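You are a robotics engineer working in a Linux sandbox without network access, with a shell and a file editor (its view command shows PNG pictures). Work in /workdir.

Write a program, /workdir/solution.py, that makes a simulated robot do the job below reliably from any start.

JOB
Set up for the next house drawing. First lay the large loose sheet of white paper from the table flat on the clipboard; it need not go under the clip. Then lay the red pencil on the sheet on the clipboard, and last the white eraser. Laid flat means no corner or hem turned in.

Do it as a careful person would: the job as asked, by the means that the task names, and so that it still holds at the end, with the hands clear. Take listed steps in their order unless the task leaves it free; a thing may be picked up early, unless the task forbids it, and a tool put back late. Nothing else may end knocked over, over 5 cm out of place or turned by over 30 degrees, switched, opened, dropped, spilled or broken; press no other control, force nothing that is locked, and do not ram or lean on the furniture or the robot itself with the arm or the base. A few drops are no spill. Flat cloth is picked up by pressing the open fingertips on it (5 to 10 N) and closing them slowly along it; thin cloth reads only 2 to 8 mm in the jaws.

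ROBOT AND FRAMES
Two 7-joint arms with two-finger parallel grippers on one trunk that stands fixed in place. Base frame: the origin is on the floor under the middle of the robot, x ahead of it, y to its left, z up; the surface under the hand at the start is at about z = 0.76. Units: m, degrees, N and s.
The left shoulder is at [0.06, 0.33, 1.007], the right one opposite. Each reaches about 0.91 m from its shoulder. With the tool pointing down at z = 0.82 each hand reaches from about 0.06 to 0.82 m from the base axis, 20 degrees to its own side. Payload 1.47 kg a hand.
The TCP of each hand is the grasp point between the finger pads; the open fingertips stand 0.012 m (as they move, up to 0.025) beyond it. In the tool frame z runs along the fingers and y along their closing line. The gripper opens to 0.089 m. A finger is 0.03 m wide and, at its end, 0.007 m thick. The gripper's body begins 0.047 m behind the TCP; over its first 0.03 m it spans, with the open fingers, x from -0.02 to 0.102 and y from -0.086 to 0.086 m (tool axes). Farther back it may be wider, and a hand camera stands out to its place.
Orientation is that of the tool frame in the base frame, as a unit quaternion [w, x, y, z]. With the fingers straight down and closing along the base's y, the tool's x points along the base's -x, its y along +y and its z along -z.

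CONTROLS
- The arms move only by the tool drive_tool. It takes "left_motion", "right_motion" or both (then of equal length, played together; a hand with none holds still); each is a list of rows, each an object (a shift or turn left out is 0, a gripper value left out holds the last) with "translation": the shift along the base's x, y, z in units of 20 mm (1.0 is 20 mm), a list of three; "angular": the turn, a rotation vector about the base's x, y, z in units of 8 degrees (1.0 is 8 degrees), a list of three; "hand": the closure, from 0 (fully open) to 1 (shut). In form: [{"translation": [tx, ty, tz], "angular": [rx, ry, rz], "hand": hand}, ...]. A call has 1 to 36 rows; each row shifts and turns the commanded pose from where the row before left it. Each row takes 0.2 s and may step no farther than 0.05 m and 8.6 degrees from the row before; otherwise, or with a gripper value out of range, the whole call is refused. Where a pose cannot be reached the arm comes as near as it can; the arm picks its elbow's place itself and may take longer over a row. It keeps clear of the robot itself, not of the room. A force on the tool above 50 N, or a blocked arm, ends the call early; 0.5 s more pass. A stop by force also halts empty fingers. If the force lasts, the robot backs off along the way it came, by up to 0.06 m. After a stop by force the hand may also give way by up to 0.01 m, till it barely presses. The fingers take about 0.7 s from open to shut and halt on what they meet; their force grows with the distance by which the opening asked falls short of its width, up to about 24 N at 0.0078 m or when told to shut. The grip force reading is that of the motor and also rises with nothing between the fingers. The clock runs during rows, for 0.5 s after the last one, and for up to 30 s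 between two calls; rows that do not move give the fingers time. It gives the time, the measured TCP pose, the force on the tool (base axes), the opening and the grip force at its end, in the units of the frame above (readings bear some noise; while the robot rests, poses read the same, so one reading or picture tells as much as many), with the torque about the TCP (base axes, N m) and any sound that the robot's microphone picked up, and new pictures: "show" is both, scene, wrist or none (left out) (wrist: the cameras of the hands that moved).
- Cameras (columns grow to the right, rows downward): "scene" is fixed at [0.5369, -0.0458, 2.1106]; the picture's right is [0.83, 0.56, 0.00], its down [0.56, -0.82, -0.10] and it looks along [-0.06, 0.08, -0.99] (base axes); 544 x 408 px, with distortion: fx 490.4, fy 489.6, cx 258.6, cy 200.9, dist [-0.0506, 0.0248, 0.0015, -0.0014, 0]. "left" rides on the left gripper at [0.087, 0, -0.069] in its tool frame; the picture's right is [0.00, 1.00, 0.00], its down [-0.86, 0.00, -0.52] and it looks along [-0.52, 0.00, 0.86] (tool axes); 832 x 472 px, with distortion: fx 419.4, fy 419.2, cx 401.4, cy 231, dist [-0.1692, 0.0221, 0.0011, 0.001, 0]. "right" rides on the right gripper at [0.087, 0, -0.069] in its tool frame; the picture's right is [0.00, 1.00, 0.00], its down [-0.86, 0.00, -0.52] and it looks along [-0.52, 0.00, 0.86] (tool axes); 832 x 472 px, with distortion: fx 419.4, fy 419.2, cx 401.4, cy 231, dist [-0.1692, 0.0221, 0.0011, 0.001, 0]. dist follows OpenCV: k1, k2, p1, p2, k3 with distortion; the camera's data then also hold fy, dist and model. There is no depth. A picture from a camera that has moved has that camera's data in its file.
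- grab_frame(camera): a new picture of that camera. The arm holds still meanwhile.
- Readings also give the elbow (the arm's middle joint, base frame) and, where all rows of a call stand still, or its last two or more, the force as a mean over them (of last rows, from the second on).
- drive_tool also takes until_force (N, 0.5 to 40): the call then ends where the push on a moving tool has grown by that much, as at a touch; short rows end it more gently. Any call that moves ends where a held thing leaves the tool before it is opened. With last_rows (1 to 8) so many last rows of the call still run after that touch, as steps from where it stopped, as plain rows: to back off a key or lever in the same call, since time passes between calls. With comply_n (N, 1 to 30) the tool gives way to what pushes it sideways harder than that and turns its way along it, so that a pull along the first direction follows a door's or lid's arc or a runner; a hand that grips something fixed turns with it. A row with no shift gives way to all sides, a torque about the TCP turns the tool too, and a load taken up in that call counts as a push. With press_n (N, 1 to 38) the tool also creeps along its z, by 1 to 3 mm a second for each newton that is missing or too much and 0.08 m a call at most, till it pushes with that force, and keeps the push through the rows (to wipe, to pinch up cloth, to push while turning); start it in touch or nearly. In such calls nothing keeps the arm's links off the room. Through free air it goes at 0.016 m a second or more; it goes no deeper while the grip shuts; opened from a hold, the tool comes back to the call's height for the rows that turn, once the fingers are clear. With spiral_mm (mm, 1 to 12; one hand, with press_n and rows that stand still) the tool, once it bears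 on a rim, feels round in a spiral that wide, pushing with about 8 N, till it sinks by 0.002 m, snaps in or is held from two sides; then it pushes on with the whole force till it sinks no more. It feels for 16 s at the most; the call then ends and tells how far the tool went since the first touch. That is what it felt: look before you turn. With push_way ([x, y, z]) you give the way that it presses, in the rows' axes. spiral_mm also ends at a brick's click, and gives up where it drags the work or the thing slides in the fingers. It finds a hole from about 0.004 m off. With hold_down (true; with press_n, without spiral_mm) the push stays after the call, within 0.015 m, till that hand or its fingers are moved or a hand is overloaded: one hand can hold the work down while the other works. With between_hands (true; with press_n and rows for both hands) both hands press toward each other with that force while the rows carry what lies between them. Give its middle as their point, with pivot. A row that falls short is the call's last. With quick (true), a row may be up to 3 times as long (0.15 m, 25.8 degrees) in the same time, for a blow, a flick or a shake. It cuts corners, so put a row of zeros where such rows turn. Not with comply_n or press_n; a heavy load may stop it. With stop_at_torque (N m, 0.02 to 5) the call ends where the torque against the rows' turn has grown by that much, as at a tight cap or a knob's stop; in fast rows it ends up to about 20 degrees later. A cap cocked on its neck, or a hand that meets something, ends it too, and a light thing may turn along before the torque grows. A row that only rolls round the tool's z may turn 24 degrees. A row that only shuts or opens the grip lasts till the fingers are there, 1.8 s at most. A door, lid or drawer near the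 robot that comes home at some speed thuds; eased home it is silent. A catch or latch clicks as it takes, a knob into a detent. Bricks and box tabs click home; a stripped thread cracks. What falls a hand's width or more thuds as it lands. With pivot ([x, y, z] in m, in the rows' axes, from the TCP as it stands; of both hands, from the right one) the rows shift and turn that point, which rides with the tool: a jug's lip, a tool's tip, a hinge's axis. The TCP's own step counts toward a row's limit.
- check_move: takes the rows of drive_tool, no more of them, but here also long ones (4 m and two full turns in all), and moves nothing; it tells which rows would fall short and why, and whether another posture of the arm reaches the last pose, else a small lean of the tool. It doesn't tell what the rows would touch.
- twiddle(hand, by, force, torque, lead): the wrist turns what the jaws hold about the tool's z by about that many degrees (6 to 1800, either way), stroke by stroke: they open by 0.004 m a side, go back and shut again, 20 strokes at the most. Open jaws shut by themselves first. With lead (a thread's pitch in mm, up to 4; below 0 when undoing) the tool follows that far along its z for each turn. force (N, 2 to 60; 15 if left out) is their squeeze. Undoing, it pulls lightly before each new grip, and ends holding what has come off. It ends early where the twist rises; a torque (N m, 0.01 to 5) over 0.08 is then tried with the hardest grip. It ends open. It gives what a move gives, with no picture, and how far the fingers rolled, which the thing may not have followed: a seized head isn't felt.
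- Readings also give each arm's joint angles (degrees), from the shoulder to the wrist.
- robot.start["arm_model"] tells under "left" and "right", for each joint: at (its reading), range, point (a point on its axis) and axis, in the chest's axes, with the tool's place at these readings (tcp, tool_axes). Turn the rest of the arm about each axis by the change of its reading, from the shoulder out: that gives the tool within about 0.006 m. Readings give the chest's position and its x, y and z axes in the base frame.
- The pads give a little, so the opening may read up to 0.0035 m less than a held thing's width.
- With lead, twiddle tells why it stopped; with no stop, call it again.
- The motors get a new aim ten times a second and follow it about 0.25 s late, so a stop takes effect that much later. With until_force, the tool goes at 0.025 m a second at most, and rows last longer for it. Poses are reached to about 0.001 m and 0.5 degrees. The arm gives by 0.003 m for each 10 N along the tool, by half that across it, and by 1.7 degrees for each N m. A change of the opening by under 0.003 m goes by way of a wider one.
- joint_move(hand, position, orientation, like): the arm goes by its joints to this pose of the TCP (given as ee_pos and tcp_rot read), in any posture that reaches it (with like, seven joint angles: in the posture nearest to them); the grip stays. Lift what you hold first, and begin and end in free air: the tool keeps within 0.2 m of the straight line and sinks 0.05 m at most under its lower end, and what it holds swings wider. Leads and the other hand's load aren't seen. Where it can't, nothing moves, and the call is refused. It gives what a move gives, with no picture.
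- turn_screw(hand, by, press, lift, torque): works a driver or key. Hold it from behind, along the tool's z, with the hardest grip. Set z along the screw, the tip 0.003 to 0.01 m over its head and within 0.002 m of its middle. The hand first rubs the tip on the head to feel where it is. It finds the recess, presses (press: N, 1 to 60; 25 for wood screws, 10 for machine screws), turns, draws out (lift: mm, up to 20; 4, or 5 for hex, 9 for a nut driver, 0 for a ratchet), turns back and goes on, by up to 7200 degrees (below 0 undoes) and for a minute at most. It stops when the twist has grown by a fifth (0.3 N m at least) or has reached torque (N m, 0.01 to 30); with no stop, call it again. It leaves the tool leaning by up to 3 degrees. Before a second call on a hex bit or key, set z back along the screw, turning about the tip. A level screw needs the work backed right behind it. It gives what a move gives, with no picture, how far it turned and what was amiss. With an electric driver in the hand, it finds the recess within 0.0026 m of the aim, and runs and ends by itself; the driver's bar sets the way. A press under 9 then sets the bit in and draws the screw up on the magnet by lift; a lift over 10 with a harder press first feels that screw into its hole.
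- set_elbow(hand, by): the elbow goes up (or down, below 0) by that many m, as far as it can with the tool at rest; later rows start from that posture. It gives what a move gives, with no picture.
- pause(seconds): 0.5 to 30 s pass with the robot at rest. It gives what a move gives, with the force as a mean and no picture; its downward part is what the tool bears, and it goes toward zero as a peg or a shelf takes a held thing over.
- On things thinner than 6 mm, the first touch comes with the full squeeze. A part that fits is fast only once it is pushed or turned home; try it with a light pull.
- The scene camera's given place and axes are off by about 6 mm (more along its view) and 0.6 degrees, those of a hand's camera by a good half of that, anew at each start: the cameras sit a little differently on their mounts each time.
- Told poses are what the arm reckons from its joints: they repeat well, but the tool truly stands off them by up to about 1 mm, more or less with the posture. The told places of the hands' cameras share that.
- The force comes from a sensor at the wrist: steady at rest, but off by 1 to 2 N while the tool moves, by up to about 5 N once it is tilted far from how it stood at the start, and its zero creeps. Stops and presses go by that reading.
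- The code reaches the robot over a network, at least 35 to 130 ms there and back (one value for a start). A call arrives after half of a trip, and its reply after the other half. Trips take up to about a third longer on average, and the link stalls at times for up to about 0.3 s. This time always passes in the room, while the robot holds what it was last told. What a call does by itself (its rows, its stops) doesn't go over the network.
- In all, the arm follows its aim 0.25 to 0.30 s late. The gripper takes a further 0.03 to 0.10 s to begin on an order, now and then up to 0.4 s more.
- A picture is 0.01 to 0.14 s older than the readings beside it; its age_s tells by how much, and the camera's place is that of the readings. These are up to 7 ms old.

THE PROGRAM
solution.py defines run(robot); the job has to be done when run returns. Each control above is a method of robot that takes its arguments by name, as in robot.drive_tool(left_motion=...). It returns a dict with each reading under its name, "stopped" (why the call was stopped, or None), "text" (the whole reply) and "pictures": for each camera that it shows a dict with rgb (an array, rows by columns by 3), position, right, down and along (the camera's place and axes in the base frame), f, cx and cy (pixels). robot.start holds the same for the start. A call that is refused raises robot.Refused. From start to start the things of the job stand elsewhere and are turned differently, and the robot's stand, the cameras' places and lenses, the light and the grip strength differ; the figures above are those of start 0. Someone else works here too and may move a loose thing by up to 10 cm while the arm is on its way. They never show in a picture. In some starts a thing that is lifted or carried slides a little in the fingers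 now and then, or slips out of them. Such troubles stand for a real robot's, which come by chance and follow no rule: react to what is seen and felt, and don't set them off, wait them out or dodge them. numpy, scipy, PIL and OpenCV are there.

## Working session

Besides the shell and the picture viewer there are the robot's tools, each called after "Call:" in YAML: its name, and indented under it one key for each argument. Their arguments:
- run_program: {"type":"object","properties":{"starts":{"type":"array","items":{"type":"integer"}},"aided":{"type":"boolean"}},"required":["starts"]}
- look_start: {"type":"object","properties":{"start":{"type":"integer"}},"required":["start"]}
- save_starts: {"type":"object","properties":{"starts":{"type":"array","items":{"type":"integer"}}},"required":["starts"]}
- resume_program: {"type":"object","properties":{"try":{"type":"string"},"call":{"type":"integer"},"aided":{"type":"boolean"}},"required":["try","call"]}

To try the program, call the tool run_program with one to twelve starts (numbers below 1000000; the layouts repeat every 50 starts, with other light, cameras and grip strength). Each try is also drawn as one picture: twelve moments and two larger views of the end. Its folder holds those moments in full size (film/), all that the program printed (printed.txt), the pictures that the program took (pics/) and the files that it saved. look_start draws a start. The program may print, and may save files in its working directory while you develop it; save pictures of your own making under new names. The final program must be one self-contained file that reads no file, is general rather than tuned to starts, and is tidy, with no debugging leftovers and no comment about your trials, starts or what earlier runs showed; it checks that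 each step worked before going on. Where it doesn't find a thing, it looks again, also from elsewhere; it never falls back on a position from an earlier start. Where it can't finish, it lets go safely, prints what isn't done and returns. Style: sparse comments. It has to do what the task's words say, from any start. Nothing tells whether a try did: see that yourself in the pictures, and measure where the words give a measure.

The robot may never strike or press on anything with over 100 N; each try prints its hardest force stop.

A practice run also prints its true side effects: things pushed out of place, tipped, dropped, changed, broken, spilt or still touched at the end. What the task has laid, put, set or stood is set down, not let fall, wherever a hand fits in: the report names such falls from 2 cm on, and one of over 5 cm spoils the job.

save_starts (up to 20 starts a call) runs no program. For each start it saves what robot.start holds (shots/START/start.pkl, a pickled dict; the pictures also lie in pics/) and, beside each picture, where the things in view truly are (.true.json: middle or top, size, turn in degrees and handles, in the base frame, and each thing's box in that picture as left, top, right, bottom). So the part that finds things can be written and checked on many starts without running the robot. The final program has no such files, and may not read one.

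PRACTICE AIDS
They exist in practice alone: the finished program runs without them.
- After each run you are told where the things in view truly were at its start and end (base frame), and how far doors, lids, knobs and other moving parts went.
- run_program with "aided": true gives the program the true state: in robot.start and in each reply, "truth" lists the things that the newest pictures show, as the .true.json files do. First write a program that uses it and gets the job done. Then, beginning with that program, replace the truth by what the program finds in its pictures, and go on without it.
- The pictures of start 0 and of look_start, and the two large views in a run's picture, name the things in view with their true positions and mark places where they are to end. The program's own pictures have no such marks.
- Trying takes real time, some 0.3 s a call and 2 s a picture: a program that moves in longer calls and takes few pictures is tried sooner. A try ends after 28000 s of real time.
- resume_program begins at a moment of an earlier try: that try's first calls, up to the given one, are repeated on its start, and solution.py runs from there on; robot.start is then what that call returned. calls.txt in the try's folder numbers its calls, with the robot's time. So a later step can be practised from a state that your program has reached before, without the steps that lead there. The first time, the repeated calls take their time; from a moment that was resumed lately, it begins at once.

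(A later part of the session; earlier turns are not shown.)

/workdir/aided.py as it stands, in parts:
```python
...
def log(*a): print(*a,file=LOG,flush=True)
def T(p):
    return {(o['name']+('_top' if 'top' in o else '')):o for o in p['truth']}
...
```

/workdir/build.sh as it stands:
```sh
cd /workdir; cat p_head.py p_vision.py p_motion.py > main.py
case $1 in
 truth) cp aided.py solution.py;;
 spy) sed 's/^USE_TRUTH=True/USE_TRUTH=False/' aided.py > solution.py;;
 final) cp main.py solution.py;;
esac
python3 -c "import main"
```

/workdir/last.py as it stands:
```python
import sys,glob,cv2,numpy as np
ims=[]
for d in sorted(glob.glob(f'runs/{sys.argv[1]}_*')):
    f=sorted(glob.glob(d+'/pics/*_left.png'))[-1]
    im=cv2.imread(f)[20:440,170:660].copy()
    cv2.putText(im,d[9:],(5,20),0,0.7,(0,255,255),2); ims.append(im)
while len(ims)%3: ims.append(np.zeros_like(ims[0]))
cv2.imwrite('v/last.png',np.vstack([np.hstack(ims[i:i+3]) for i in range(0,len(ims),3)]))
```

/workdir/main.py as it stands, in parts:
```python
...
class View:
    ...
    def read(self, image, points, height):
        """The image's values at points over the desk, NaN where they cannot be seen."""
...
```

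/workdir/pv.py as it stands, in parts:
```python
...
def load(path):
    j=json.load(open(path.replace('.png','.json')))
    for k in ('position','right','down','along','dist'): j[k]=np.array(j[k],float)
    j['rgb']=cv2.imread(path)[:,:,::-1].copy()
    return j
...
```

Call:
run_program:
  starts: [35,85,126,56,82,89]
  aided: true

```text
start 35: the program ran to its end; ended at 295 s after 169 calls; force stops 0; side effects: none; picture: runs/037_start35/film.png
truly, at the start (base frame, m): scrap paper sheet middle [0.43, -0.29, 0.76], its own corners [[0.323, -0.438, 0.76], [0.533, -0.44, 0.76], [0.536, -0.143, 0.76], [0.326, -0.141, 0.76]], 100% lying open; clipboard top [0.484, 0.036, 0.763], turned 86.0 degrees; two B pencil middle [0.261, 0.469, 0.764], turned -153.0 degrees; eraser middle [0.242, -0.04, 0.766], turned 33.0 degrees; pencil pot middle [0.542, 0.257, 0.81], turned -90.0 degrees; wire clip middle [0.47, -0.101, 0.766], turned to -0.8 degrees (shut -1.0, open 75.0); clipboard middle [0.479, 0.013, 0.764], turned 86.0 degrees; lamp head middle [0.55, 0.564, 1.061], turned to 0.0 degrees (shut -25.0, open 20.0); long ruler middle [0.673, -0.04, 0.761], turned 88.0 degrees; broad set square middle [0.708, 0.319, 0.761], turned -82.0 degrees; lamp switch middle [0.518, 0.557, 0.793], turned to 10.0 degrees (shut -10.0, open 10.0); art brush middle [0.735, -0.07, 0.765], turned -87.0 degrees; drawing lamp middle [0.55, 0.585, 0.922], turned -90.0 degrees; ink pad middle [0.777, 0.14, 0.767], turned -90.0 degrees
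truly, at the end (base frame, m): scrap paper sheet middle [0.481, 0.034, 0.764], its own corners [[0.363, -0.104, 0.767], [0.573, -0.122, 0.771], [0.599, 0.173, 0.764], [0.39, 0.192, 0.765]], 100% lying open; clipboard top [0.484, 0.036, 0.763], turned 86.0 degrees; two B pencil middle [0.507, 0.03, 0.767], turned -96.0 degrees; eraser middle [0.449, 0.039, 0.769], turned 84.0 degrees; hard pencil middle [0.435, -0.55, 0.764], turned -8.0 degrees; clipboard middle [0.479, 0.013, 0.764], turned 86.0 degrees; soft pencil middle [0.43, -0.585, 0.764], turned 3.0 degrees; wire clip middle [0.47, -0.101, 0.765], turned to -0.8 degrees (shut -1.0, open 75.0); pencil pot middle [0.542, 0.257, 0.81], turned -90.0 degrees; colour pencil middle [0.635, -0.45, 0.764], turned -2.0 degrees; colour pencil middle [0.625, -0.485, 0.764], turned 1.0 degrees; long ruler middle [0.673, -0.04, 0.761], turned 88.0 degrees
truly, parts that move: wire clip turns from -1 (shut) to 75 (open) degrees: -0.8 at the start, -0.8 to -0.8 on the way, -0.8 at the end; lamp head turns from -25 (shut) to 20 (open) degrees: 0 at the start, 0 to 0 on the way, 0 at the end; lamp switch turns from -10 (shut) to 10 (open) degrees: 10 at the start, 10 to 10 on the way, 10 at the end; ink pad lid turns from 0 (shut) to 172 (open) degrees: 172 at the start, 172 to 172 on the way, 172 at the end; shavings drawer slides from 0 (shut) to 50 (open) mm: 0 at the start, 0 to 0 on the way, 0 at the end; paint box lid turns from 0 (shut) to 172 (open) degrees: 172 at the start, 172 to 172 on the way, 172 at the end

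start 85: the program ran to its end; ended at 223 s after 136 calls; force stops 0; side effects: none; picture: runs/037_start85/film.png
truly, at the start (base frame, m): scrap paper sheet middle [0.43, -0.29, 0.76], its own corners [[0.323, -0.438, 0.76], [0.533, -0.44, 0.76], [0.536, -0.143, 0.76], [0.326, -0.141, 0.76]], 100% lying open; clipboard top [0.484, 0.036, 0.763], turned 86.0 degrees; two B pencil middle [0.261, 0.469, 0.764], turned -153.0 degrees; eraser middle [0.242, -0.04, 0.766], turned 33.0 degrees; pencil pot middle [0.542, 0.257, 0.81], turned -90.0 degrees; broad set square middle [0.708, 0.319, 0.761], turned -82.0 degrees; wire clip middle [0.47, -0.101, 0.766], turned to -0.8 degrees (shut -1.0, open 75.0); lamp switch middle [0.518, 0.557, 0.793], turned to 10.0 degrees (shut -10.0, open 10.0); drawing lamp middle [0.55, 0.585, 0.922], turned -90.0 degrees; tin lid middle [0.842, 0.35, 0.784], turned to -0.0 degrees (shut 0.0, open 110.0); clipboard middle [0.479, 0.013, 0.764], turned 86.0 degrees; hinged tin middle [0.845, 0.35, 0.771], turned -90.0 degrees; ink pad middle [0.777, 0.14, 0.767], turned -90.0 degrees; notebook middle [0.765, 0.555, 0.766], turned -86.0 degrees; ink pad lid middle [0.85, 0.14, 0.777], turned to 172.0 degrees (shut 0.0, open 172.0); long ruler middle [0.673, -0.04, 0.761], turned 88.0 degrees
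truly, at the end (base frame, m): scrap paper sheet middle [0.481, 0.034, 0.765], its own corners [[0.364, -0.105, 0.768], [0.573, -0.122, 0.769], [0.597, 0.173, 0.774], [0.389, 0.191, 0.772]], 100% lying open; clipboard top [0.484, 0.036, 0.763], turned 86.0 degrees; two B pencil middle [0.514, 0.036, 0.767], turned -95.0 degrees; eraser middle [0.453, 0.04, 0.769], turned 86.0 degrees; hard pencil middle [0.435, -0.55, 0.764], turned -8.0 degrees; clipboard middle [0.479, 0.013, 0.764], turned 86.0 degrees; soft pencil middle [0.43, -0.585, 0.764], turned 3.0 degrees; wire clip middle [0.47, -0.101, 0.765], turned to -0.8 degrees (shut -1.0, open 75.0); pencil pot middle [0.542, 0.257, 0.81], turned -90.0 degrees; colour pencil middle [0.635, -0.45, 0.764], turned -2.0 degrees; colour pencil middle [0.625, -0.485, 0.764], turned 1.0 degrees; long ruler middle [0.673, -0.04, 0.761], turned 88.0 degrees
truly, parts that move: wire clip turns from -1 (shut) to 75 (open) degrees: -0.8 at the start, -0.8 to -0.8 on the way, -0.8 at the end; lamp switch turns from -10 (shut) to 10 (open) degrees: 10 at the start, 10 to 10 on the way, 10 at the end; tin lid turns from 0 (shut) to 110 (open) degrees: -0 at the start, -0 to -0 on the way, -0 at the end; ink pad lid turns from 0 (shut) to 172 (open) degrees: 172 at the start, 172 to 172 on the way, 172 at the end; lamp head turns from -25 (shut) to 20 (open) degrees: 0 at the start, 0 to 0 on the way, 0 at the end; shavings drawer slides from 0 (shut) to 50 (open) mm: 0 at the start, 0 to 0 on the way, 0 at the end; paint box lid turns from 0 (shut) to 172 (open) degrees: 172 at the start, 172 to 172 on the way, 172 at the end

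start 126: the program ran to its end; ended at 237 s after 130 calls; force stops 0; side effects: none; picture: runs/037_start126/film.png
truly, at the start (base frame, m): scrap paper sheet middle [0.433, -0.288, 0.76], its own corners [[0.331, -0.438, 0.76], [0.541, -0.435, 0.76], [0.536, -0.138, 0.76], [0.326, -0.142, 0.76]], 100% lying open; clipboard top [0.538, 0.039, 0.763], turned 82.0 degrees; two B pencil middle [0.273, 0.348, 0.764], turned -69.0 degrees; eraser middle [0.347, 0.207, 0.766], turned 131.0 degrees; wire clip middle [0.514, -0.097, 0.766], turned to -0.8 degrees (shut -1.0, open 75.0); clipboard middle [0.531, 0.016, 0.764], turned 82.0 degrees; pencil pot middle [0.657, 0.289, 0.81], turned -90.0 degrees; lamp switch middle [0.518, 0.557, 0.793], turned to 10.0 degrees (shut -10.0, open 10.0)
truly, at the end (base frame, m): scrap paper sheet middle [0.534, 0.041, 0.764], its own corners [[0.407, -0.089, 0.768], [0.614, -0.123, 0.769], [0.662, 0.17, 0.763], [0.455, 0.204, 0.763]], 100% lying open; clipboard top [0.538, 0.038, 0.763], turned 82.0 degrees; two B pencil middle [0.564, 0.037, 0.767], turned -99.0 degrees; eraser middle [0.504, 0.047, 0.769], turned 81.0 degrees; clipboard middle [0.531, 0.016, 0.764], turned 82.0 degrees; hard pencil middle [0.55, -0.518, 0.764], turned -8.0 degrees; wire clip middle [0.514, -0.097, 0.765], turned to -0.8 degrees (shut -1.0, open 75.0); soft pencil middle [0.545, -0.553, 0.764], turned 3.0 degrees; pencil pot middle [0.657, 0.289, 0.81], turned -90.0 degrees
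truly, parts that move: wire clip turns from -1 (shut) to 75 (open) degrees: -0.8 at the start, -0.8 to -0.8 on the way, -0.8 at the end; lamp switch turns from -10 (shut) to 10 (open) degrees: 10 at the start, 10 to 10 on the way, 10 at the end; lamp head turns from -25 (shut) to 20 (open) degrees: 0 at the start, 0 to 0 on the way, 0 at the end; ink pad lid turns from 0 (shut) to 172 (open) degrees: 172 at the start, 172 to 172 on the way, 172 at the end; shavings drawer slides from 0 (shut) to 50 (open) mm: 0 at the start, 0 to 0 on the way, 0 at the end

start 56: the program ran to its end; ended at 183 s after 101 calls; force stops 0; side effects: none; picture: runs/037_start56/film.png
truly, at the start (base frame, m): scrap paper sheet middle [0.58, -0.34, 0.76], its own corners [[0.473, -0.487, 0.76], [0.683, -0.49, 0.76], [0.687, -0.193, 0.76], [0.477, -0.19, 0.76]], 100% lying open; clipboard top [0.57, 0.004, 0.763], turned 168.0 degrees; two B pencil middle [0.523, 0.31, 0.764], turned -146.0 degrees; eraser middle [0.399, 0.273, 0.766], turned -82.0 degrees; clipboard middle [0.592, -0.004, 0.764], turned 168.0 degrees; wire clip middle [0.704, -0.028, 0.765], turned to -0.8 degrees (shut -1.0, open 75.0); long ruler middle [0.82, -0.09, 0.761], turned 88.0 degrees; pencil pot middle [0.689, 0.207, 0.81], turned -90.0 degrees
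truly, at the end (base frame, m): scrap paper sheet middle [0.56, 0.006, 0.764], its own corners [[0.439, 0.142, 0.763], [0.391, -0.062, 0.763], [0.68, -0.131, 0.767], [0.728, 0.074, 0.768]], 100% lying open; clipboard top [0.57, 0.004, 0.763], turned 168.0 degrees; two B pencil middle [0.585, 0.0, 0.767], turned -104.0 degrees; eraser middle [0.534, 0.014, 0.769], turned -102.0 degrees; clipboard middle [0.592, -0.004, 0.764], turned 168.0 degrees; hard pencil middle [0.582, -0.6, 0.764], turned -8.0 degrees; soft pencil middle [0.577, -0.635, 0.764], turned 3.0 degrees; wire clip middle [0.704, -0.028, 0.765], turned to -0.8 degrees (shut -1.0, open 75.0); pencil pot middle [0.689, 0.207, 0.81], turned -90.0 degrees
truly, parts that move: wire clip turns from -1 (shut) to 75 (open) degrees: -0.8 at the start, -0.8 to -0.8 on the way, -0.8 at the end; lamp head turns from -25 (shut) to 20 (open) degrees: 0 at the start, 0 to 0 on the way, 0 at the end; paint box lid turns from 0 (shut) to 172 (open) degrees: 172 at the start, 172 to 172 on the way, 172 at the end; shavings drawer slides from 0 (shut) to 50 (open) mm: 0 at the start, 0 to 0 on the way, 0 at the end; lamp switch turns from -10 (shut) to 10 (open) degrees: 10 at the start, 10 to 10 on the way, 10 at the end; ink pad lid turns from 0 (shut) to 172 (open) degrees: 172 at the start, 172 to 172 on the way, 172 at the end

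start 82: the program ran to its end; ended at 202 s after 111 calls; force stops 0; side effects: none; picture: runs/037_start82/film.png
truly, at the start (base frame, m): scrap paper sheet middle [0.43, -0.34, 0.76], its own corners [[0.323, -0.487, 0.76], [0.533, -0.49, 0.76], [0.537, -0.193, 0.76], [0.327, -0.19, 0.76]], 100% lying open; clipboard top [0.486, -0.058, 0.763], turned -91.0 degrees; two B pencil middle [0.368, 0.328, 0.764], turned -1.0 degrees; eraser middle [0.235, 0.228, 0.766], turned 33.0 degrees; pencil pot middle [0.616, 0.207, 0.81], turned -90.0 degrees; wire clip middle [0.493, 0.08, 0.765], turned to -0.8 degrees (shut -1.0, open 75.0); clipboard middle [0.49, -0.035, 0.764], turned -91.0 degrees; lamp switch middle [0.518, 0.507, 0.793], turned to 10.0 degrees (shut -10.0, open 10.0); drawing lamp middle [0.55, 0.535, 0.922], turned -90.0 degrees; broad set square middle [0.782, 0.269, 0.761], turned -82.0 degrees
truly, at the end (base frame, m): scrap paper sheet middle [0.495, -0.061, 0.764], its own corners [[0.385, -0.206, 0.763], [0.595, -0.213, 0.763], [0.605, 0.084, 0.767], [0.395, 0.09, 0.77]], 100% lying open; clipboard top [0.486, -0.058, 0.763], turned -91.0 degrees; two B pencil middle [0.526, -0.057, 0.767], turned 88.0 degrees; eraser middle [0.465, -0.061, 0.769], turned 88.0 degrees; clipboard middle [0.49, -0.035, 0.764], turned -91.0 degrees; wire clip middle [0.493, 0.08, 0.765], turned to -0.8 degrees (shut -1.0, open 75.0); hard pencil middle [0.509, -0.6, 0.764], turned -8.0 degrees; soft pencil middle [0.504, -0.635, 0.764], turned 3.0 degrees; pencil pot middle [0.616, 0.207, 0.81], turned -90.0 degrees; colour pencil middle [0.709, -0.5, 0.764], turned -2.0 degrees; colour pencil middle [0.699, -0.535, 0.764],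 turned 1.0 degrees
truly, parts that move: wire clip turns from -1 (shut) to 75 (open) degrees: -0.8 at the start, -0.8 to -0.8 on the way, -0.8 at the end; lamp switch turns from -10 (shut) to 10 (open) degrees: 10 at the start, 10 to 10 on the way, 10 at the end; lamp head turns from -25 (shut) to 20 (open) degrees: 0 at the start, 0 to 0 on the way, 0 at the end; ink pad lid turns from 0 (shut) to 172 (open) degrees: 172 at the start, 172 to 172 on the way, 172 at the end; shavings drawer slides from 0 (shut) to 50 (open) mm: 0 at the start, 0 to 0 on the way, 0 at the end

start 89: the program ran to its end; ended at 228 s after 129 calls; force stops 0; side effects: none; picture: runs/037_start89/film.png
truly, at the start (base frame, m): scrap paper sheet middle [0.43, -0.34, 0.76], its own corners [[0.323, -0.487, 0.76], [0.533, -0.49, 0.76], [0.537, -0.193, 0.76], [0.327, -0.19, 0.76]], 100% lying open; clipboard top [0.447, -0.077, 0.763], turned 2.0 degrees; two B pencil middle [0.497, 0.101, 0.764], turned 153.0 degrees; eraser middle [0.315, 0.259, 0.766], turned -145.0 degrees; pencil pot middle [0.622, 0.207, 0.81], turned -90.0 degrees; clipboard middle [0.424, -0.074, 0.764], turned 2.0 degrees; wire clip middle [0.309, -0.077, 0.765], turned to -0.8 degrees (shut -1.0, open 75.0); lamp head middle [0.55, 0.514, 1.061], turned to 0.0 degrees (shut -25.0, open 20.0); broad set square middle [0.788, 0.269, 0.761], turned -82.0 degrees; long ruler middle [0.753, -0.09, 0.761], turned 88.0 degrees
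truly, at the end (base frame, m): scrap paper sheet middle [0.442, -0.072, 0.764], its own corners [[0.292, 0.03, 0.768], [0.296, -0.18, 0.77], [0.592, -0.175, 0.763], [0.588, 0.035, 0.763]], 100% lying open; clipboard top [0.448, -0.077, 0.763], turned 2.0 degrees; two B pencil middle [0.466, -0.062, 0.767], turned 89.0 degrees; eraser middle [0.406, -0.066, 0.769], turned -88.0 degrees; hard pencil middle [0.515, -0.6, 0.764], turned -8.0 degrees; clipboard middle [0.424, -0.074, 0.764], turned 2.0 degrees; soft pencil middle [0.51, -0.635, 0.764], turned 3.0 degrees; pencil pot middle [0.622, 0.207, 0.81], turned -90.0 degrees; colour pencil middle [0.705, -0.535, 0.764], turned 1.0 degrees; colour pencil middle [0.715, -0.5, 0.764], turned -2.0 degrees
truly, parts that move: wire clip turns from -1 (shut) to 75 (open) degrees: -0.8 at the start, -0.8 to -0.8 on the way, -0.8 at the end; lamp head turns from -25 (shut) to 20 (open) degrees: 0 at the start, 0 to 0 on the way, 0 at the end; lamp switch turns from -10 (shut) to 10 (open) degrees: 10 at the start, 10 to 10 on the way, 10 at the end; shavings drawer slides from 0 (shut) to 50 (open) mm: 0 at the start, 0 to 0 on the way, 0 at the end; sharpener crank turns from 0 (shut) to 360 (open) degrees: 0 at the start, 0 to 0 on the way, 0 at the end; ink pad lid turns from 0 (shut) to 172 (open) degrees: 172 at the start, 172 to 172 on the way, 172 at the end
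```

```bash
cd /workdir && cp v/final_1.py solution.py; sh odd.sh 037; python3 bowstat.py 037; python3 last.py 037; grep -n -E "\?  sheet|edge_offset|take_sheet l|take_sheet/reach|>> scrap|take_sheet r|bow_sheet r" runs/037_start35/log.txt | sed 's/lay_sheet.carry_sheet.//' | cut -c1-130 | head -70
```

```text
== runs/037_start126 
  e0.0030; e-0.0040; refused; pencil off 0.000 yaw 110 tilt -7 w 0.008; down0.8043; down0.7934; JM84; eraser off 0.000 yaw 131 tilt 0 w 0.02; MISS; eraser off 0.000 yaw 128 tilt 0 w 0.02; down0.7988; down0.7922 | min ez 1.03
== runs/037_start35 
  e0.0040; e-0.0040; e0.0040; e-0.0010; SLIP@70; e0.0030; e-0.0010; e0.0040; e-0.0020; NUDGE; JM121; pencil off 0.000 yaw 27 tilt 0 w 0.008; down0.7923; eraser off 0.000 yaw 33 tilt 0 w 0.02; down0.7911 | min ez 1.06
== runs/037_start56 
  e0.0000; e-0.0090; pencil off 0.000 yaw 34 tilt 0 w 0.008; down0.7927; eraser off 0.000 yaw 97 tilt 0 w 0.02; down0.7934 | min ez 1.04
== runs/037_start82 
  e-0.0010; e-0.0110; JM65; pencil off 0.000 yaw -2 tilt 0 w 0.008; down0.7924; eraser off 0.000 yaw 33 tilt 0 w 0.02; down0.792 | min ez 1.1
== runs/037_start85 
  ERR:clipboard [0.481 0.021] 85.4 s0.78 err [2. 8.] -0.6; ERR:clipboard [0.481 0.021] 85.4 s0.90 err [2. 8.] -0.6; e0.0140; e0.0060; ERR:clipboard [0.481 0.021] 85.4 s0.90 err [2. 8.] -0.6; ERR:sheet [0.484 0.054] 85.5 s0.86 err [2. 8.] 0.2; NUDGE; ERR:clipboard [0.481 0.021] 85.4 s0.90 err [2. 8.] -0.6; ERR:sheet [0.483 0.042] 85.4 s0.88 err [2. 8.] 0.1; pencil off 0.000 yaw 28 tilt 0 w 0.008; ERR:pencil [0.261 0.477] 27.9 s0.99 err [0. 8.] 0.9; down0.792; ERR:pencil [0.517 0.048] 85.6 s0.99 err [ 3. 12.] 0.6; ERR:clipboard [0.481 0.021] 85.4 s0.90 err [2. 8.] -0.6; ERR:sheet [0.484 0.042] 85.4 s0.85 err [3. 8.] 0.1; ERR:pencil [0.517 0.049] 84.7 s0.99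 err [ 3. 13.] -0.3; ERR:eraser [ 0.244 -0.031] 33.6 s1.00 err [2. 9.] 0.6; eraser off 0.000 yaw 34 tilt 0 w 0.02; ERR:eraser [ 0.241 -0.032] 34.1 s1.00 err [-1. 8.] 1.1; MISS; ERR:eraser [0.303 0.014] 34.5 s1.00 err [1. 9.] 0.5; ERR:eraser [0.304 0.014] 33.9 s1.00 err [2. 9.] -0.1; eraser off 0.000 yaw 34 tilt 0 w 0.02; ERR:eraser [0.3 0.013] 35.0 s1.00 err [-2. 8.] 1.0; down0.7923; ERR:eraser [0.455 0.049] 84.0 s0.93 err [2. 9.] -2.0; ERR:clipboard [0.481 0.021] 85.4 s0.90 err [2. 8.] -0.6; ERR:sheet [0.483 0.042] 85.5 s0.87 err [3. 8.] 0.2; ERR:eraser [0.455 0.049] 84.0 s0.93 err [2. 9.] -2.0; ERR:pencil [0.517 0.047] 85.2 s0.99 err [ 3. 11.] 0.2 | min ez 0.99
== runs/037_start89 
  e0.0010; e-0.0130; pencil off 0.000 yaw 154 tilt 0 w 0.008; SLIP@73; pencil off 0.000 yaw 125 tilt 0 w 0.008; ERR:pencil [0.481 0.007] 125.1 s1.00 err [ 2. -8.] 0.1; down0.7939; eraser off 0.000 yaw 36 tilt 0 w 0.02; down0.7924 | min ez 1.13
037_start89    long -0.001 flat 0.001 [21] 0.0016
037_start56    long 0.029 flat 0.0 [20] 0.0016
037_start35    short 0.000 flat 0.004 [14] 0.0016
037_start35    short -0.000 flat 0.004 [11, 2, 11] None
037_start126   short -0.001 flat 0.003 [16] 0.0017
037_start85    short -0.001 flat 0.014 [18] 0.0015
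037_start82    short -0.001 flat -0.001 [18] 0.0016
037_start35    short -0.001 flat 0.004 [18] 0.0
17:   ?  sheet [ 0.432 -0.289] 89.5 s0.83 err [3. 2.] 0.1
29:      >> scrap paper sheet [0.422, -0.337, 0.76]  0.76 1.0
33:   ?  sheet_is_at True
41:   ?  sheet [ 0.422 -0.338] 85.1 s1.00 err [2. 0.] 0.2
49:   ?  sheet_is_at True
51:   ?  edge_offset 0.0040 slope 2.28
52:43 79.2 take_sheet/bow_sheet r p[0.4235, -0.3394, 0.7769] F[0.0, 0.5, 4.1] g0.0787 ez1.29 j7 -96.2 J[63, 6, -63, 150]   
53:      >> scrap paper sheet [0.421, -0.338, 0.765]  0.78 0.98
55:   ?  edge_offset -0.0040 slope 2.28
56:45 83.9 take_sheet l p[0.4376, -0.1557, 0.919] F[-0.1, 0.3, 0.2] g0.0451 ez1.20 j7 -149.2 J[-20, 46, 72, 120]   
57:46 85.8 take_sheet/reach l p[0.4366, -0.1731, 0.804] F[0.0, 0.2, 0.3] g0.0451 ez1.13 j7 -153.5 J[-9, 59, 58, 117]   
58:      >> scrap paper sheet [0.425, -0.338, 0.76]  0.76 1.0
59:47 87.2 take_sheet/reach l p[0.4353, -0.1854, 0.802] F[0.1, -0.6, 0.2] g0.0451 ez1.13 j7 -152.3 J[-6, 59, 57, 115]   
60:48 88.8 take_sheet/reach l p[0.4335, -0.2015, 0.8006] F[0.0, 0.5, 0.1] g0.0451 ez1.13 j7 -151.2 J[-3, 60, 56, 113]   
61:49 90.3 take_sheet r p[0.4223, -0.339, 0.7732] F[0.0, 0.7, 0.9] g0.0888 ez1.29 j7 -97.7 J[62, 7, -61, 150]   
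62:50 92.7 take_sheet l p[0.364, -0.1959, 0.8028] F[0.2, 0.1, -0.1] g0.0451 ez1.15 j7 -147.0 J[-2, 54, 56, 125]   
63:51 95.0 take_sheet l p[0.3655, -0.1819, 0.791] F[0.0, 0.2, 0.2] g0.0 ez1.15 j7 -147.8 J[-4, 56, 56, 127]   
64:52 96.7 take_sheet r p[0.4193, -0.3695, 0.9586] F[-0.3, -0.1, 0.1] g0.0888 ez1.28 j7 -70.6 J[47, -31, -46, 137]   
73:   ?  sheet [ 0.429 -0.339] 85.4 s0.99 err [ 3. -0.] 0.1
81:   ?  sheet_is_at True
83:   ?  edge_offset 0.0040 slope 2.29
84:68 123.5 take_sheet/bow_sheet r p[0.4293, -0.3396, 0.7764] F[-1.4, 0.2, 7.6] g0.0803 ez1.29 j7 -99.3 J[62, 8, -61, 149]   
85:      >> scrap paper sheet [0.428, -0.338, 0.765]  0.777 0.99
87:   ?  edge_offset -0.0010 slope 2.29
88:70 125.2 take_sheet/bow_sheet r p[0.4292, -0.34, 0.7773] F[0.5, 0.1, 2.9] g0.0781 ez1.29 j7 -98.4 J[62, 8, -61, 149] STOP stopp
89:      >> scrap paper sheet [0.427, -0.339, 0.761]  0.767 1.0
91:   ?  edge_offset 0.0030 slope 2.29
92:72 126.8 take_sheet/bow_sheet r p[0.4293, -0.3396, 0.779] F[-0.3, -0.7, 5.3] g0.072 ez1.29 j7 -97.7 J[63, 7, -62, 149]   
94:   ?  edge_offset -0.0010 slope 2.29
95:74 128.6 take_sheet r p[0.4287, -0.34, 0.7738] F[-0.4, 0.1, 0.1] g0.0888 ez1.29 j7 -99.8 J[61, 9, -60, 149]   
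96:75 130.3 take_sheet r p[0.4261, -0.3698, 0.9588] F[-0.1, 0.5, 0.2] g0.0883 ez1.28 j7 -71.4 J[47, -29, -47, 136]   
102:   ?  sheet [ 0.428 -0.339] 85.8 s1.00 err [ 3. -0.] 0.1
110:   ?  sheet_is_at True
112:   ?  edge_offset 0.0040 slope 2.27
113:88 151.3 take_sheet/bow_sheet r p[0.4284, -0.3407, 0.7768] F[0.1, 0.5, 3.7] g0.0792 ez1.29 j7 -99.2 J[62, 8, -61, 149]   
114:      >> scrap paper sheet [0.427, -0.339, 0.766]  0.779 0.99
116:   ?  edge_offset -0.0020 slope 2.27
117:90 153.6 take_sheet l p[0.4407, -0.1573, 0.9201] F[0.1, 0.5, 0.1] g0.0451 ez1.20 j7 -146.7 J[-20, 46, 72, 120]   
118:91 155.4 take_sheet/reach l p[0.4396, -0.1741, 0.8034] F[0.0, 0.1, 0.2] g0.0451 ez1.13 j7 -150.5 J[-8, 59, 58, 117]   
119:92 156.7 take_sheet/reach l p[0.4389, -0.1864, 0.8018] F[0.0, 0.2, 0.0] g0.0451 ez1.13 j7 -149.7 J[-6, 60, 57, 115]   
120:93 158.4 take_sheet/reach l p[0.4369, -0.2028, 0.8007] F[-0.1, 0.2, 0.2] g0.0451 ez1.13 j7 -148.6 J[-3, 60, 56, 112]   
121:94 159.9 take_sheet r p[0.4274, -0.3408, 0.7732] F[-0.2, 0.4, 1.5] g0.0888 ez1.29 j7 -100.6 J[61, 9, -60, 149]   
122:      >> scrap paper sheet [0.426, -0.34, 0.762]  0.781 1.0
123:95 162.3 take_sheet l p[0.3678, -0.1988, 0.8018] F[0.1, 0.2, 0.1] g0.0451 ez1.15 j7 -143.9 J[-1, 54, 55, 124]   
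124:96 164.9 take_sheet l p[0.3689, -0.1843, 0.7911] F[0.5, -1.9, 0.2] g0.0016 ez1.15 j7 -144.8 J[-3, 55, 55, 126]   
125:97 166.6 take_sheet r p[0.4244, -0.3708, 0.9587] F[-0.2, 0.1, 0.4] g0.0888 ez1.28 j7 -71.5 J[48, -30, -48, 136]   
128:      >> scrap paper sheet [0.426, -0.325, 0.77]  0.823 0.97
130:      >> scrap paper sheet [0.47, 0.007, 0.774]  0.823 0.97
132:      >> scrap paper sheet [0.472, 0.037, 0.767]  0.791 1.0
140:   ?  sheet [0.469 0.037] 82.5 s0.90 err [-3.  1.] -0.3
148:      >> scrap paper sheet [0.481, 0.034, 0.765]  0.772 1.0
154:   ?  sheet [0.478 0.035] 84.7 s0.91 err [-3.  0.] -0.2
187:   ?  sheet [0.479 0.035] 84.7 s0.88 err [-2.  1.] -0.1
220:   ?  sheet [0.479 0.035] 84.7 s0.90 err [-3.  1.] -0.2
```

View /workdir/v/last.png

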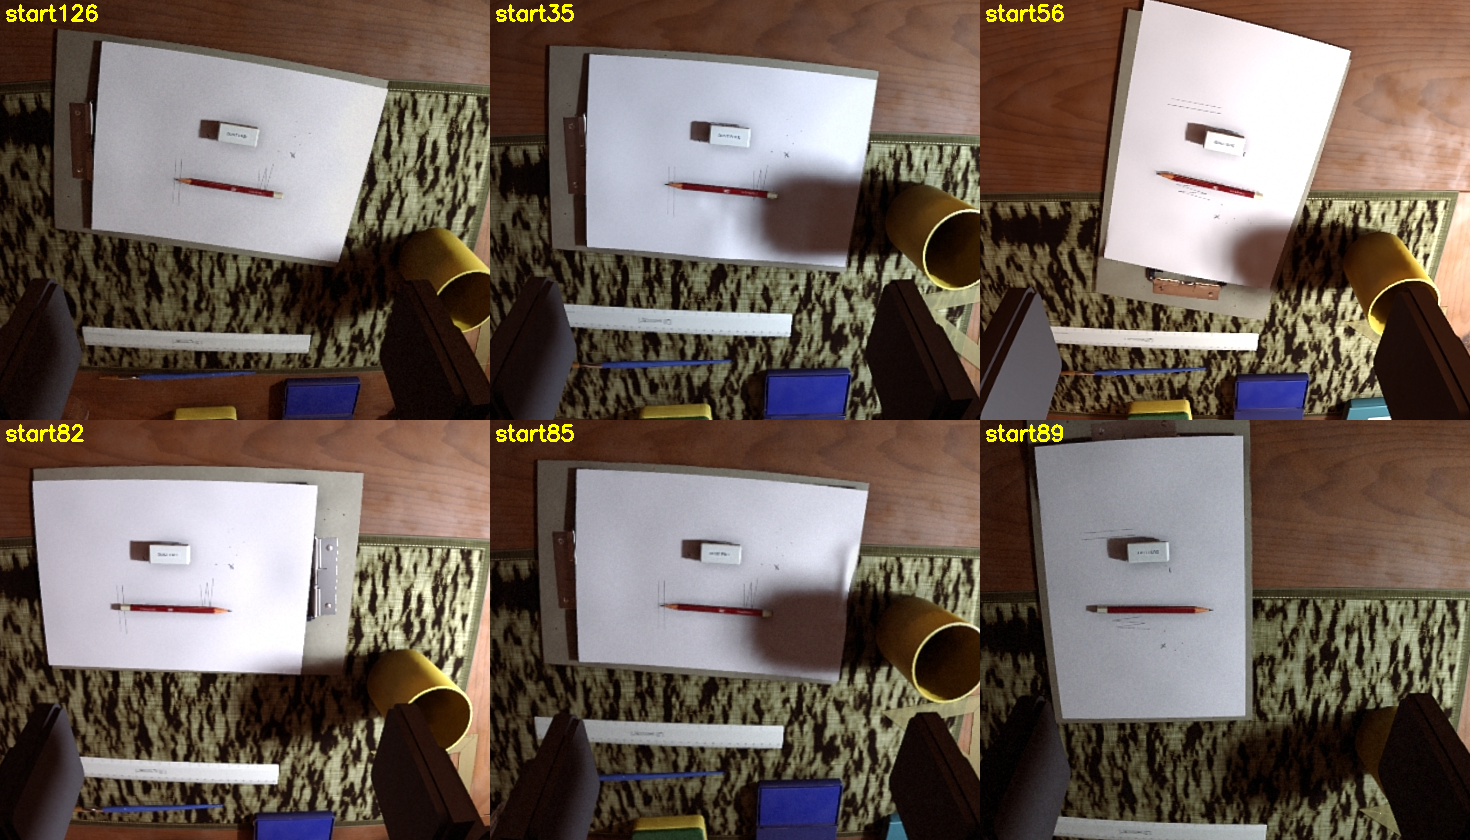

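```bash
cd /workdir && grep -n -E "\?  sheet|edge_offset|take_sheet l|take_sheet/reach|>> scrap|take_sheet r|bow_sheet r|carry_sheet l" runs/037_start85/log.txt | sed 's/lay_sheet.carry_sheet.//' | cut -c1-120 | head -34; cat > kink.py <<'E'
import glob,re,json,numpy as np,aided as A, main as M
for d in sorted(glob.glob('runs/03[0-9]_*')):
    try: L=open(d+'/log.txt').read().splitlines()
    except: continue
    e=[];last=None
    for l in L:
        m=re.search(r'\?  sheet \[.*?\] (\S+) .* err \[\s*(\S+?)\.\s+(\S+?)\.\]',l)
        if m: err=(int(m[2]),int(m[3])); e=[]
        m=re.search(r'edge_offset (\S+)',l)
        if m: e.append(float(m[1]))
        if re.search(r'take_sheet l p.* g0\.001',l): last=(err,e[0],len(e)-1)
    t={}
    for f in sorted(glob.glob(d+'/truth_*.json')): t.update(A.T(json.load(open(f))))
    z=np.sort(np.array(t['scrap paper sheet']['own_corners'])[:,2])
    if last: print(d[5:].ljust(14),'right err y',last[0][1],'flat',round(last[1]*1000),'mean err',last[0][1]+round(last[1]*500),'bows',last[2],np.round((z-0.763)*1000))
E
python3 kink.py
```

```text
17:   ?  sheet [ 0.431 -0.291] 89.4 s0.84 err [ 2. -0.] -0.0
29:      >> scrap paper sheet [0.421, -0.329, 0.761]  0.767 1.0
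33:   ?  sheet_is_at True
41:   ?  sheet [ 0.421 -0.332] 85.6 s1.00 err [ 1. -2.] 0.1
49:   ?  sheet_is_at True
51:   ?  edge_offset 0.0140 slope 2.27
52:43 78.0 take_sheet/bow_sheet r p[0.4226, -0.3337, 0.7767] F[0.2, -1.0, 6.8] g0.0809 ez1.30 j7 -97.6 J[68, 7, -66, 150
53:      >> scrap paper sheet [0.422, -0.329, 0.765]  0.78 0.98
55:   ?  edge_offset 0.0060 slope 2.27
56:45 80.4 take_sheet l p[0.4346, -0.1496, 0.9202] F[0.3, 0.2, -1.2] g0.0452 ez1.12 j7 -113.9 J[152, -64, -100, 118]   
57:46 82.2 take_sheet/reach l p[0.434, -0.1668, 0.8047] F[0.5, 0.1, -0.9] g0.0452 ez1.08 j7 -113.1 J[163, -71, -117, 113
58:47 83.3 take_sheet/reach l p[0.4322, -0.1791, 0.8004] F[0.4, 0.2, -0.7] g0.0456 ez1.08 j7 -112.0 J[166, -71, -118, 11
59:48 85.0 take_sheet/reach l p[0.4322, -0.1969, 0.8013] F[0.4, 0.2, -0.9] g0.0456 ez1.07 j7 -111.5 J[168, -72, -117, 10
60:49 86.4 take_sheet r p[0.4211, -0.3335, 0.7732] F[0.3, -0.2, 1.7] g0.0889 ez1.29 j7 -98.6 J[67, 8, -65, 151]   
61:50 88.8 take_sheet l p[0.3628, -0.1896, 0.8023] F[0.6, 0.2, -1.0] g0.0452 ez1.13 j7 -81.9 J[175, -59, -128, 115]   
62:51 91.0 take_sheet l p[0.3627, -0.1768, 0.7924] F[0.8, -0.9, -1.1] g0.0015 ez1.13 j7 -80.7 J[175, -59, -130, 116]   
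63:52 92.9 take_sheet r p[0.4183, -0.3643, 0.9585] F[0.0, -0.1, -0.6] g0.0889 ez1.27 j7 -68.2 J[50, -33, -49, 137]   
65:54 97.3 l p[0.3615, -0.1761, 0.8264] F[0.4, 0.0, -0.8] g0.0015 ez1.13 j7 -87.6 J[167, -60, -120, 120]   
66:      >> scrap paper sheet [0.423, -0.315, 0.77]  0.823 0.96
67:55 101.5 l p[0.4194, 0.1586, 0.8274] F[0.3, -0.3, -0.9] g0.0015 ez1.03 j7 -149.6 J[93, -82, -100, 144]   
68:      >> scrap paper sheet [0.482, 0.021, 0.772]  0.824 0.96
69:56 103.1 l p[0.4252, 0.1989, 0.7947] F[0.4, -0.3, -1.2] g0.0015 ez1.02 j7 -157.0 J[89, -84, -104, 142]   
70:      >> scrap paper sheet [0.482, 0.047, 0.766]  0.791 1.0
71:57 104.5 l p[0.4251, 0.1931, 0.8022] F[0.4, 0.1, -0.8] g0.0198 ez1.02 j7 -155.8 J[89, -84, -103, 142]   
72:58 105.9 l p[0.4274, 0.2234, 0.8067] F[0.5, 0.0, -0.9] g0.0198 ez1.02 j7 -159.6 J[85, -84, -102, 141]   
78:   ?  sheet [0.484 0.054] 85.5 s0.86 err [2. 8.] 0.2
85:      >> scrap paper sheet [0.481, 0.034, 0.765]  0.774 1.0
91:   ?  sheet [0.483 0.042] 85.4 s0.88 err [2. 8.] 0.1
122:   ?  sheet [0.484 0.042] 85.4 s0.85 err [3. 8.] 0.1
178:   ?  sheet [0.483 0.042] 85.5 s0.87 err [3. 8.] 0.2
030_start11    right err y -6 flat 9 mean err -2 bows 1 [0. 0. 6. 6.]
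030_start13    right err y -2 flat 1 mean err -2 bows 1 [0. 0. 6. 6.]
030_start15    right err y 4 flat -2 mean err 3 bows 1 [0. 0. 5. 7.]
030_start16    right err y -1 flat 2 mean err 0 bows 1 [0. 0. 6. 7.]
030_start17    right err y 3 flat -12 mean err -3 bows 1 [0. 0. 5. 6.]
030_start18    right err y -2 flat 0 mean err -2 bows 1 [0. 0. 6. 6.]
030_start19    right err y 2 flat -4 mean err 0 bows 1 [0. 0. 6. 6.]
030_start20    right err y -3 flat 5 mean err -1 bows 1 [0. 0. 5. 6.]
030_start22    right err y -1 flat 7 mean err 3 bows 1 [0. 0. 5. 7.]
030_start8     right err y 1 flat -4 mean err -1 bows 1 [0. 0. 5. 7.]
031_start22    right err y -1 flat 7 mean err 3 bows 1 [0. 0. 4. 6.]
031_start26    right err y -4 flat 0 mean err -4 bows 2 [0. 0. 2. 3.]
031_start27    right err y -5 flat 3 mean err -3 bows 1 [0. 0. 5. 7.]
031_start29    right err y 1 flat -1 mean err 1 bows 1 [0. 0. 5. 7.]
031_start50    right err y -1 flat 2 mean err 0 bows 2 [0. 0. 5. 6.]
031_start53    right err y 0 flat 0 mean err 0 bows 1 [0. 0. 5. 6.]
031_start62    right err y 4 flat -2 mean err 3 bows 1 [0. 0. 5. 6.]
031_start64    right err y 0 flat 7 mean err 4 bows 1 [0. 0. 5. 6.]
032_start112   right err y -1 flat 4 mean err 1 bows 1 [0. 0. 5. 6.]
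032_start55    right err y -3 flat 10 mean err 2 bows 1 [0. 0. 6. 6.]
032_start62    right err y 4 flat -2 mean err 3 bows 1 [0. 0. 5. 6.]
032_start71    right err y -1 flat 5 mean err 1 bows 1 [0. 0. 6. 6.]
032_start74    right err y 5 flat 4 mean err 7 bows 1 [0. 0. 3. 3.]
032_start76    right err y 4 flat -4 mean err 2 bows 1 [0. 1. 6. 6.]
033_start101   right err y 0 flat 4 mean err 2 bows 1 [0. 0. 5. 7.]
033_start106   right err y 1 flat 2 mean err 2 bows 1 [0. 0. 5. 6.]
033_start109   right err y 0 flat 3 mean err 2 bows 2 [0. 0. 5. 7.]
033_start114   right err y 2 flat -4 mean err 0 bows 1 [0. 0. 5. 7.]
033_start116   right err y -4 flat 9 mean err 0 bows 1 [0. 0. 5. 5.]
033_start118   right err y -2 flat 9 mean err 2 bows 1 [0. 0. 6. 7.]
033_start122   right err y 3 flat -2 mean err 2 bows 1 [0. 0. 5. 6.]
033_start128   right err y 1 flat 3 mean err 3 bows 1 [0. 0. 5. 6.]
036_start35    right err y 0 flat 4 mean err 2 bows 3 [ 1.  3. 14. 16.]
036_start39    right err y -7 flat 14 mean err 0 bows 1 [0. 0. 5. 7.]
037_start126   right err y -3 flat 3 mean err -1 bows 1 [0. 0. 5. 6.]
037_start35    right err y 0 flat 4 mean err 2 bows 1 [1. 2. 4. 8.]
037_start56    right err y -1 flat 0 mean err -1 bows 1 [0. 0. 4. 5.]
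037_start82    right err y 4 flat -1 mean err 4 bows 1 [0. 0. 4. 7.]
037_start85    right err y -2 flat 14 mean err 5 bows 1 [ 5.  6.  9. 11.]
037_start89    right err y 0 flat 1 mean err 0 bows 1 [0. 0. 5. 7.]
```

```bash
cd /workdir && sh build.sh final && cmp main.py solution.py && cp solution.py v/final_2.py && md5sum solution.py
```

```text
c61c2d341cd4d23cf710bc2cf92b1c2b  solution.py
```

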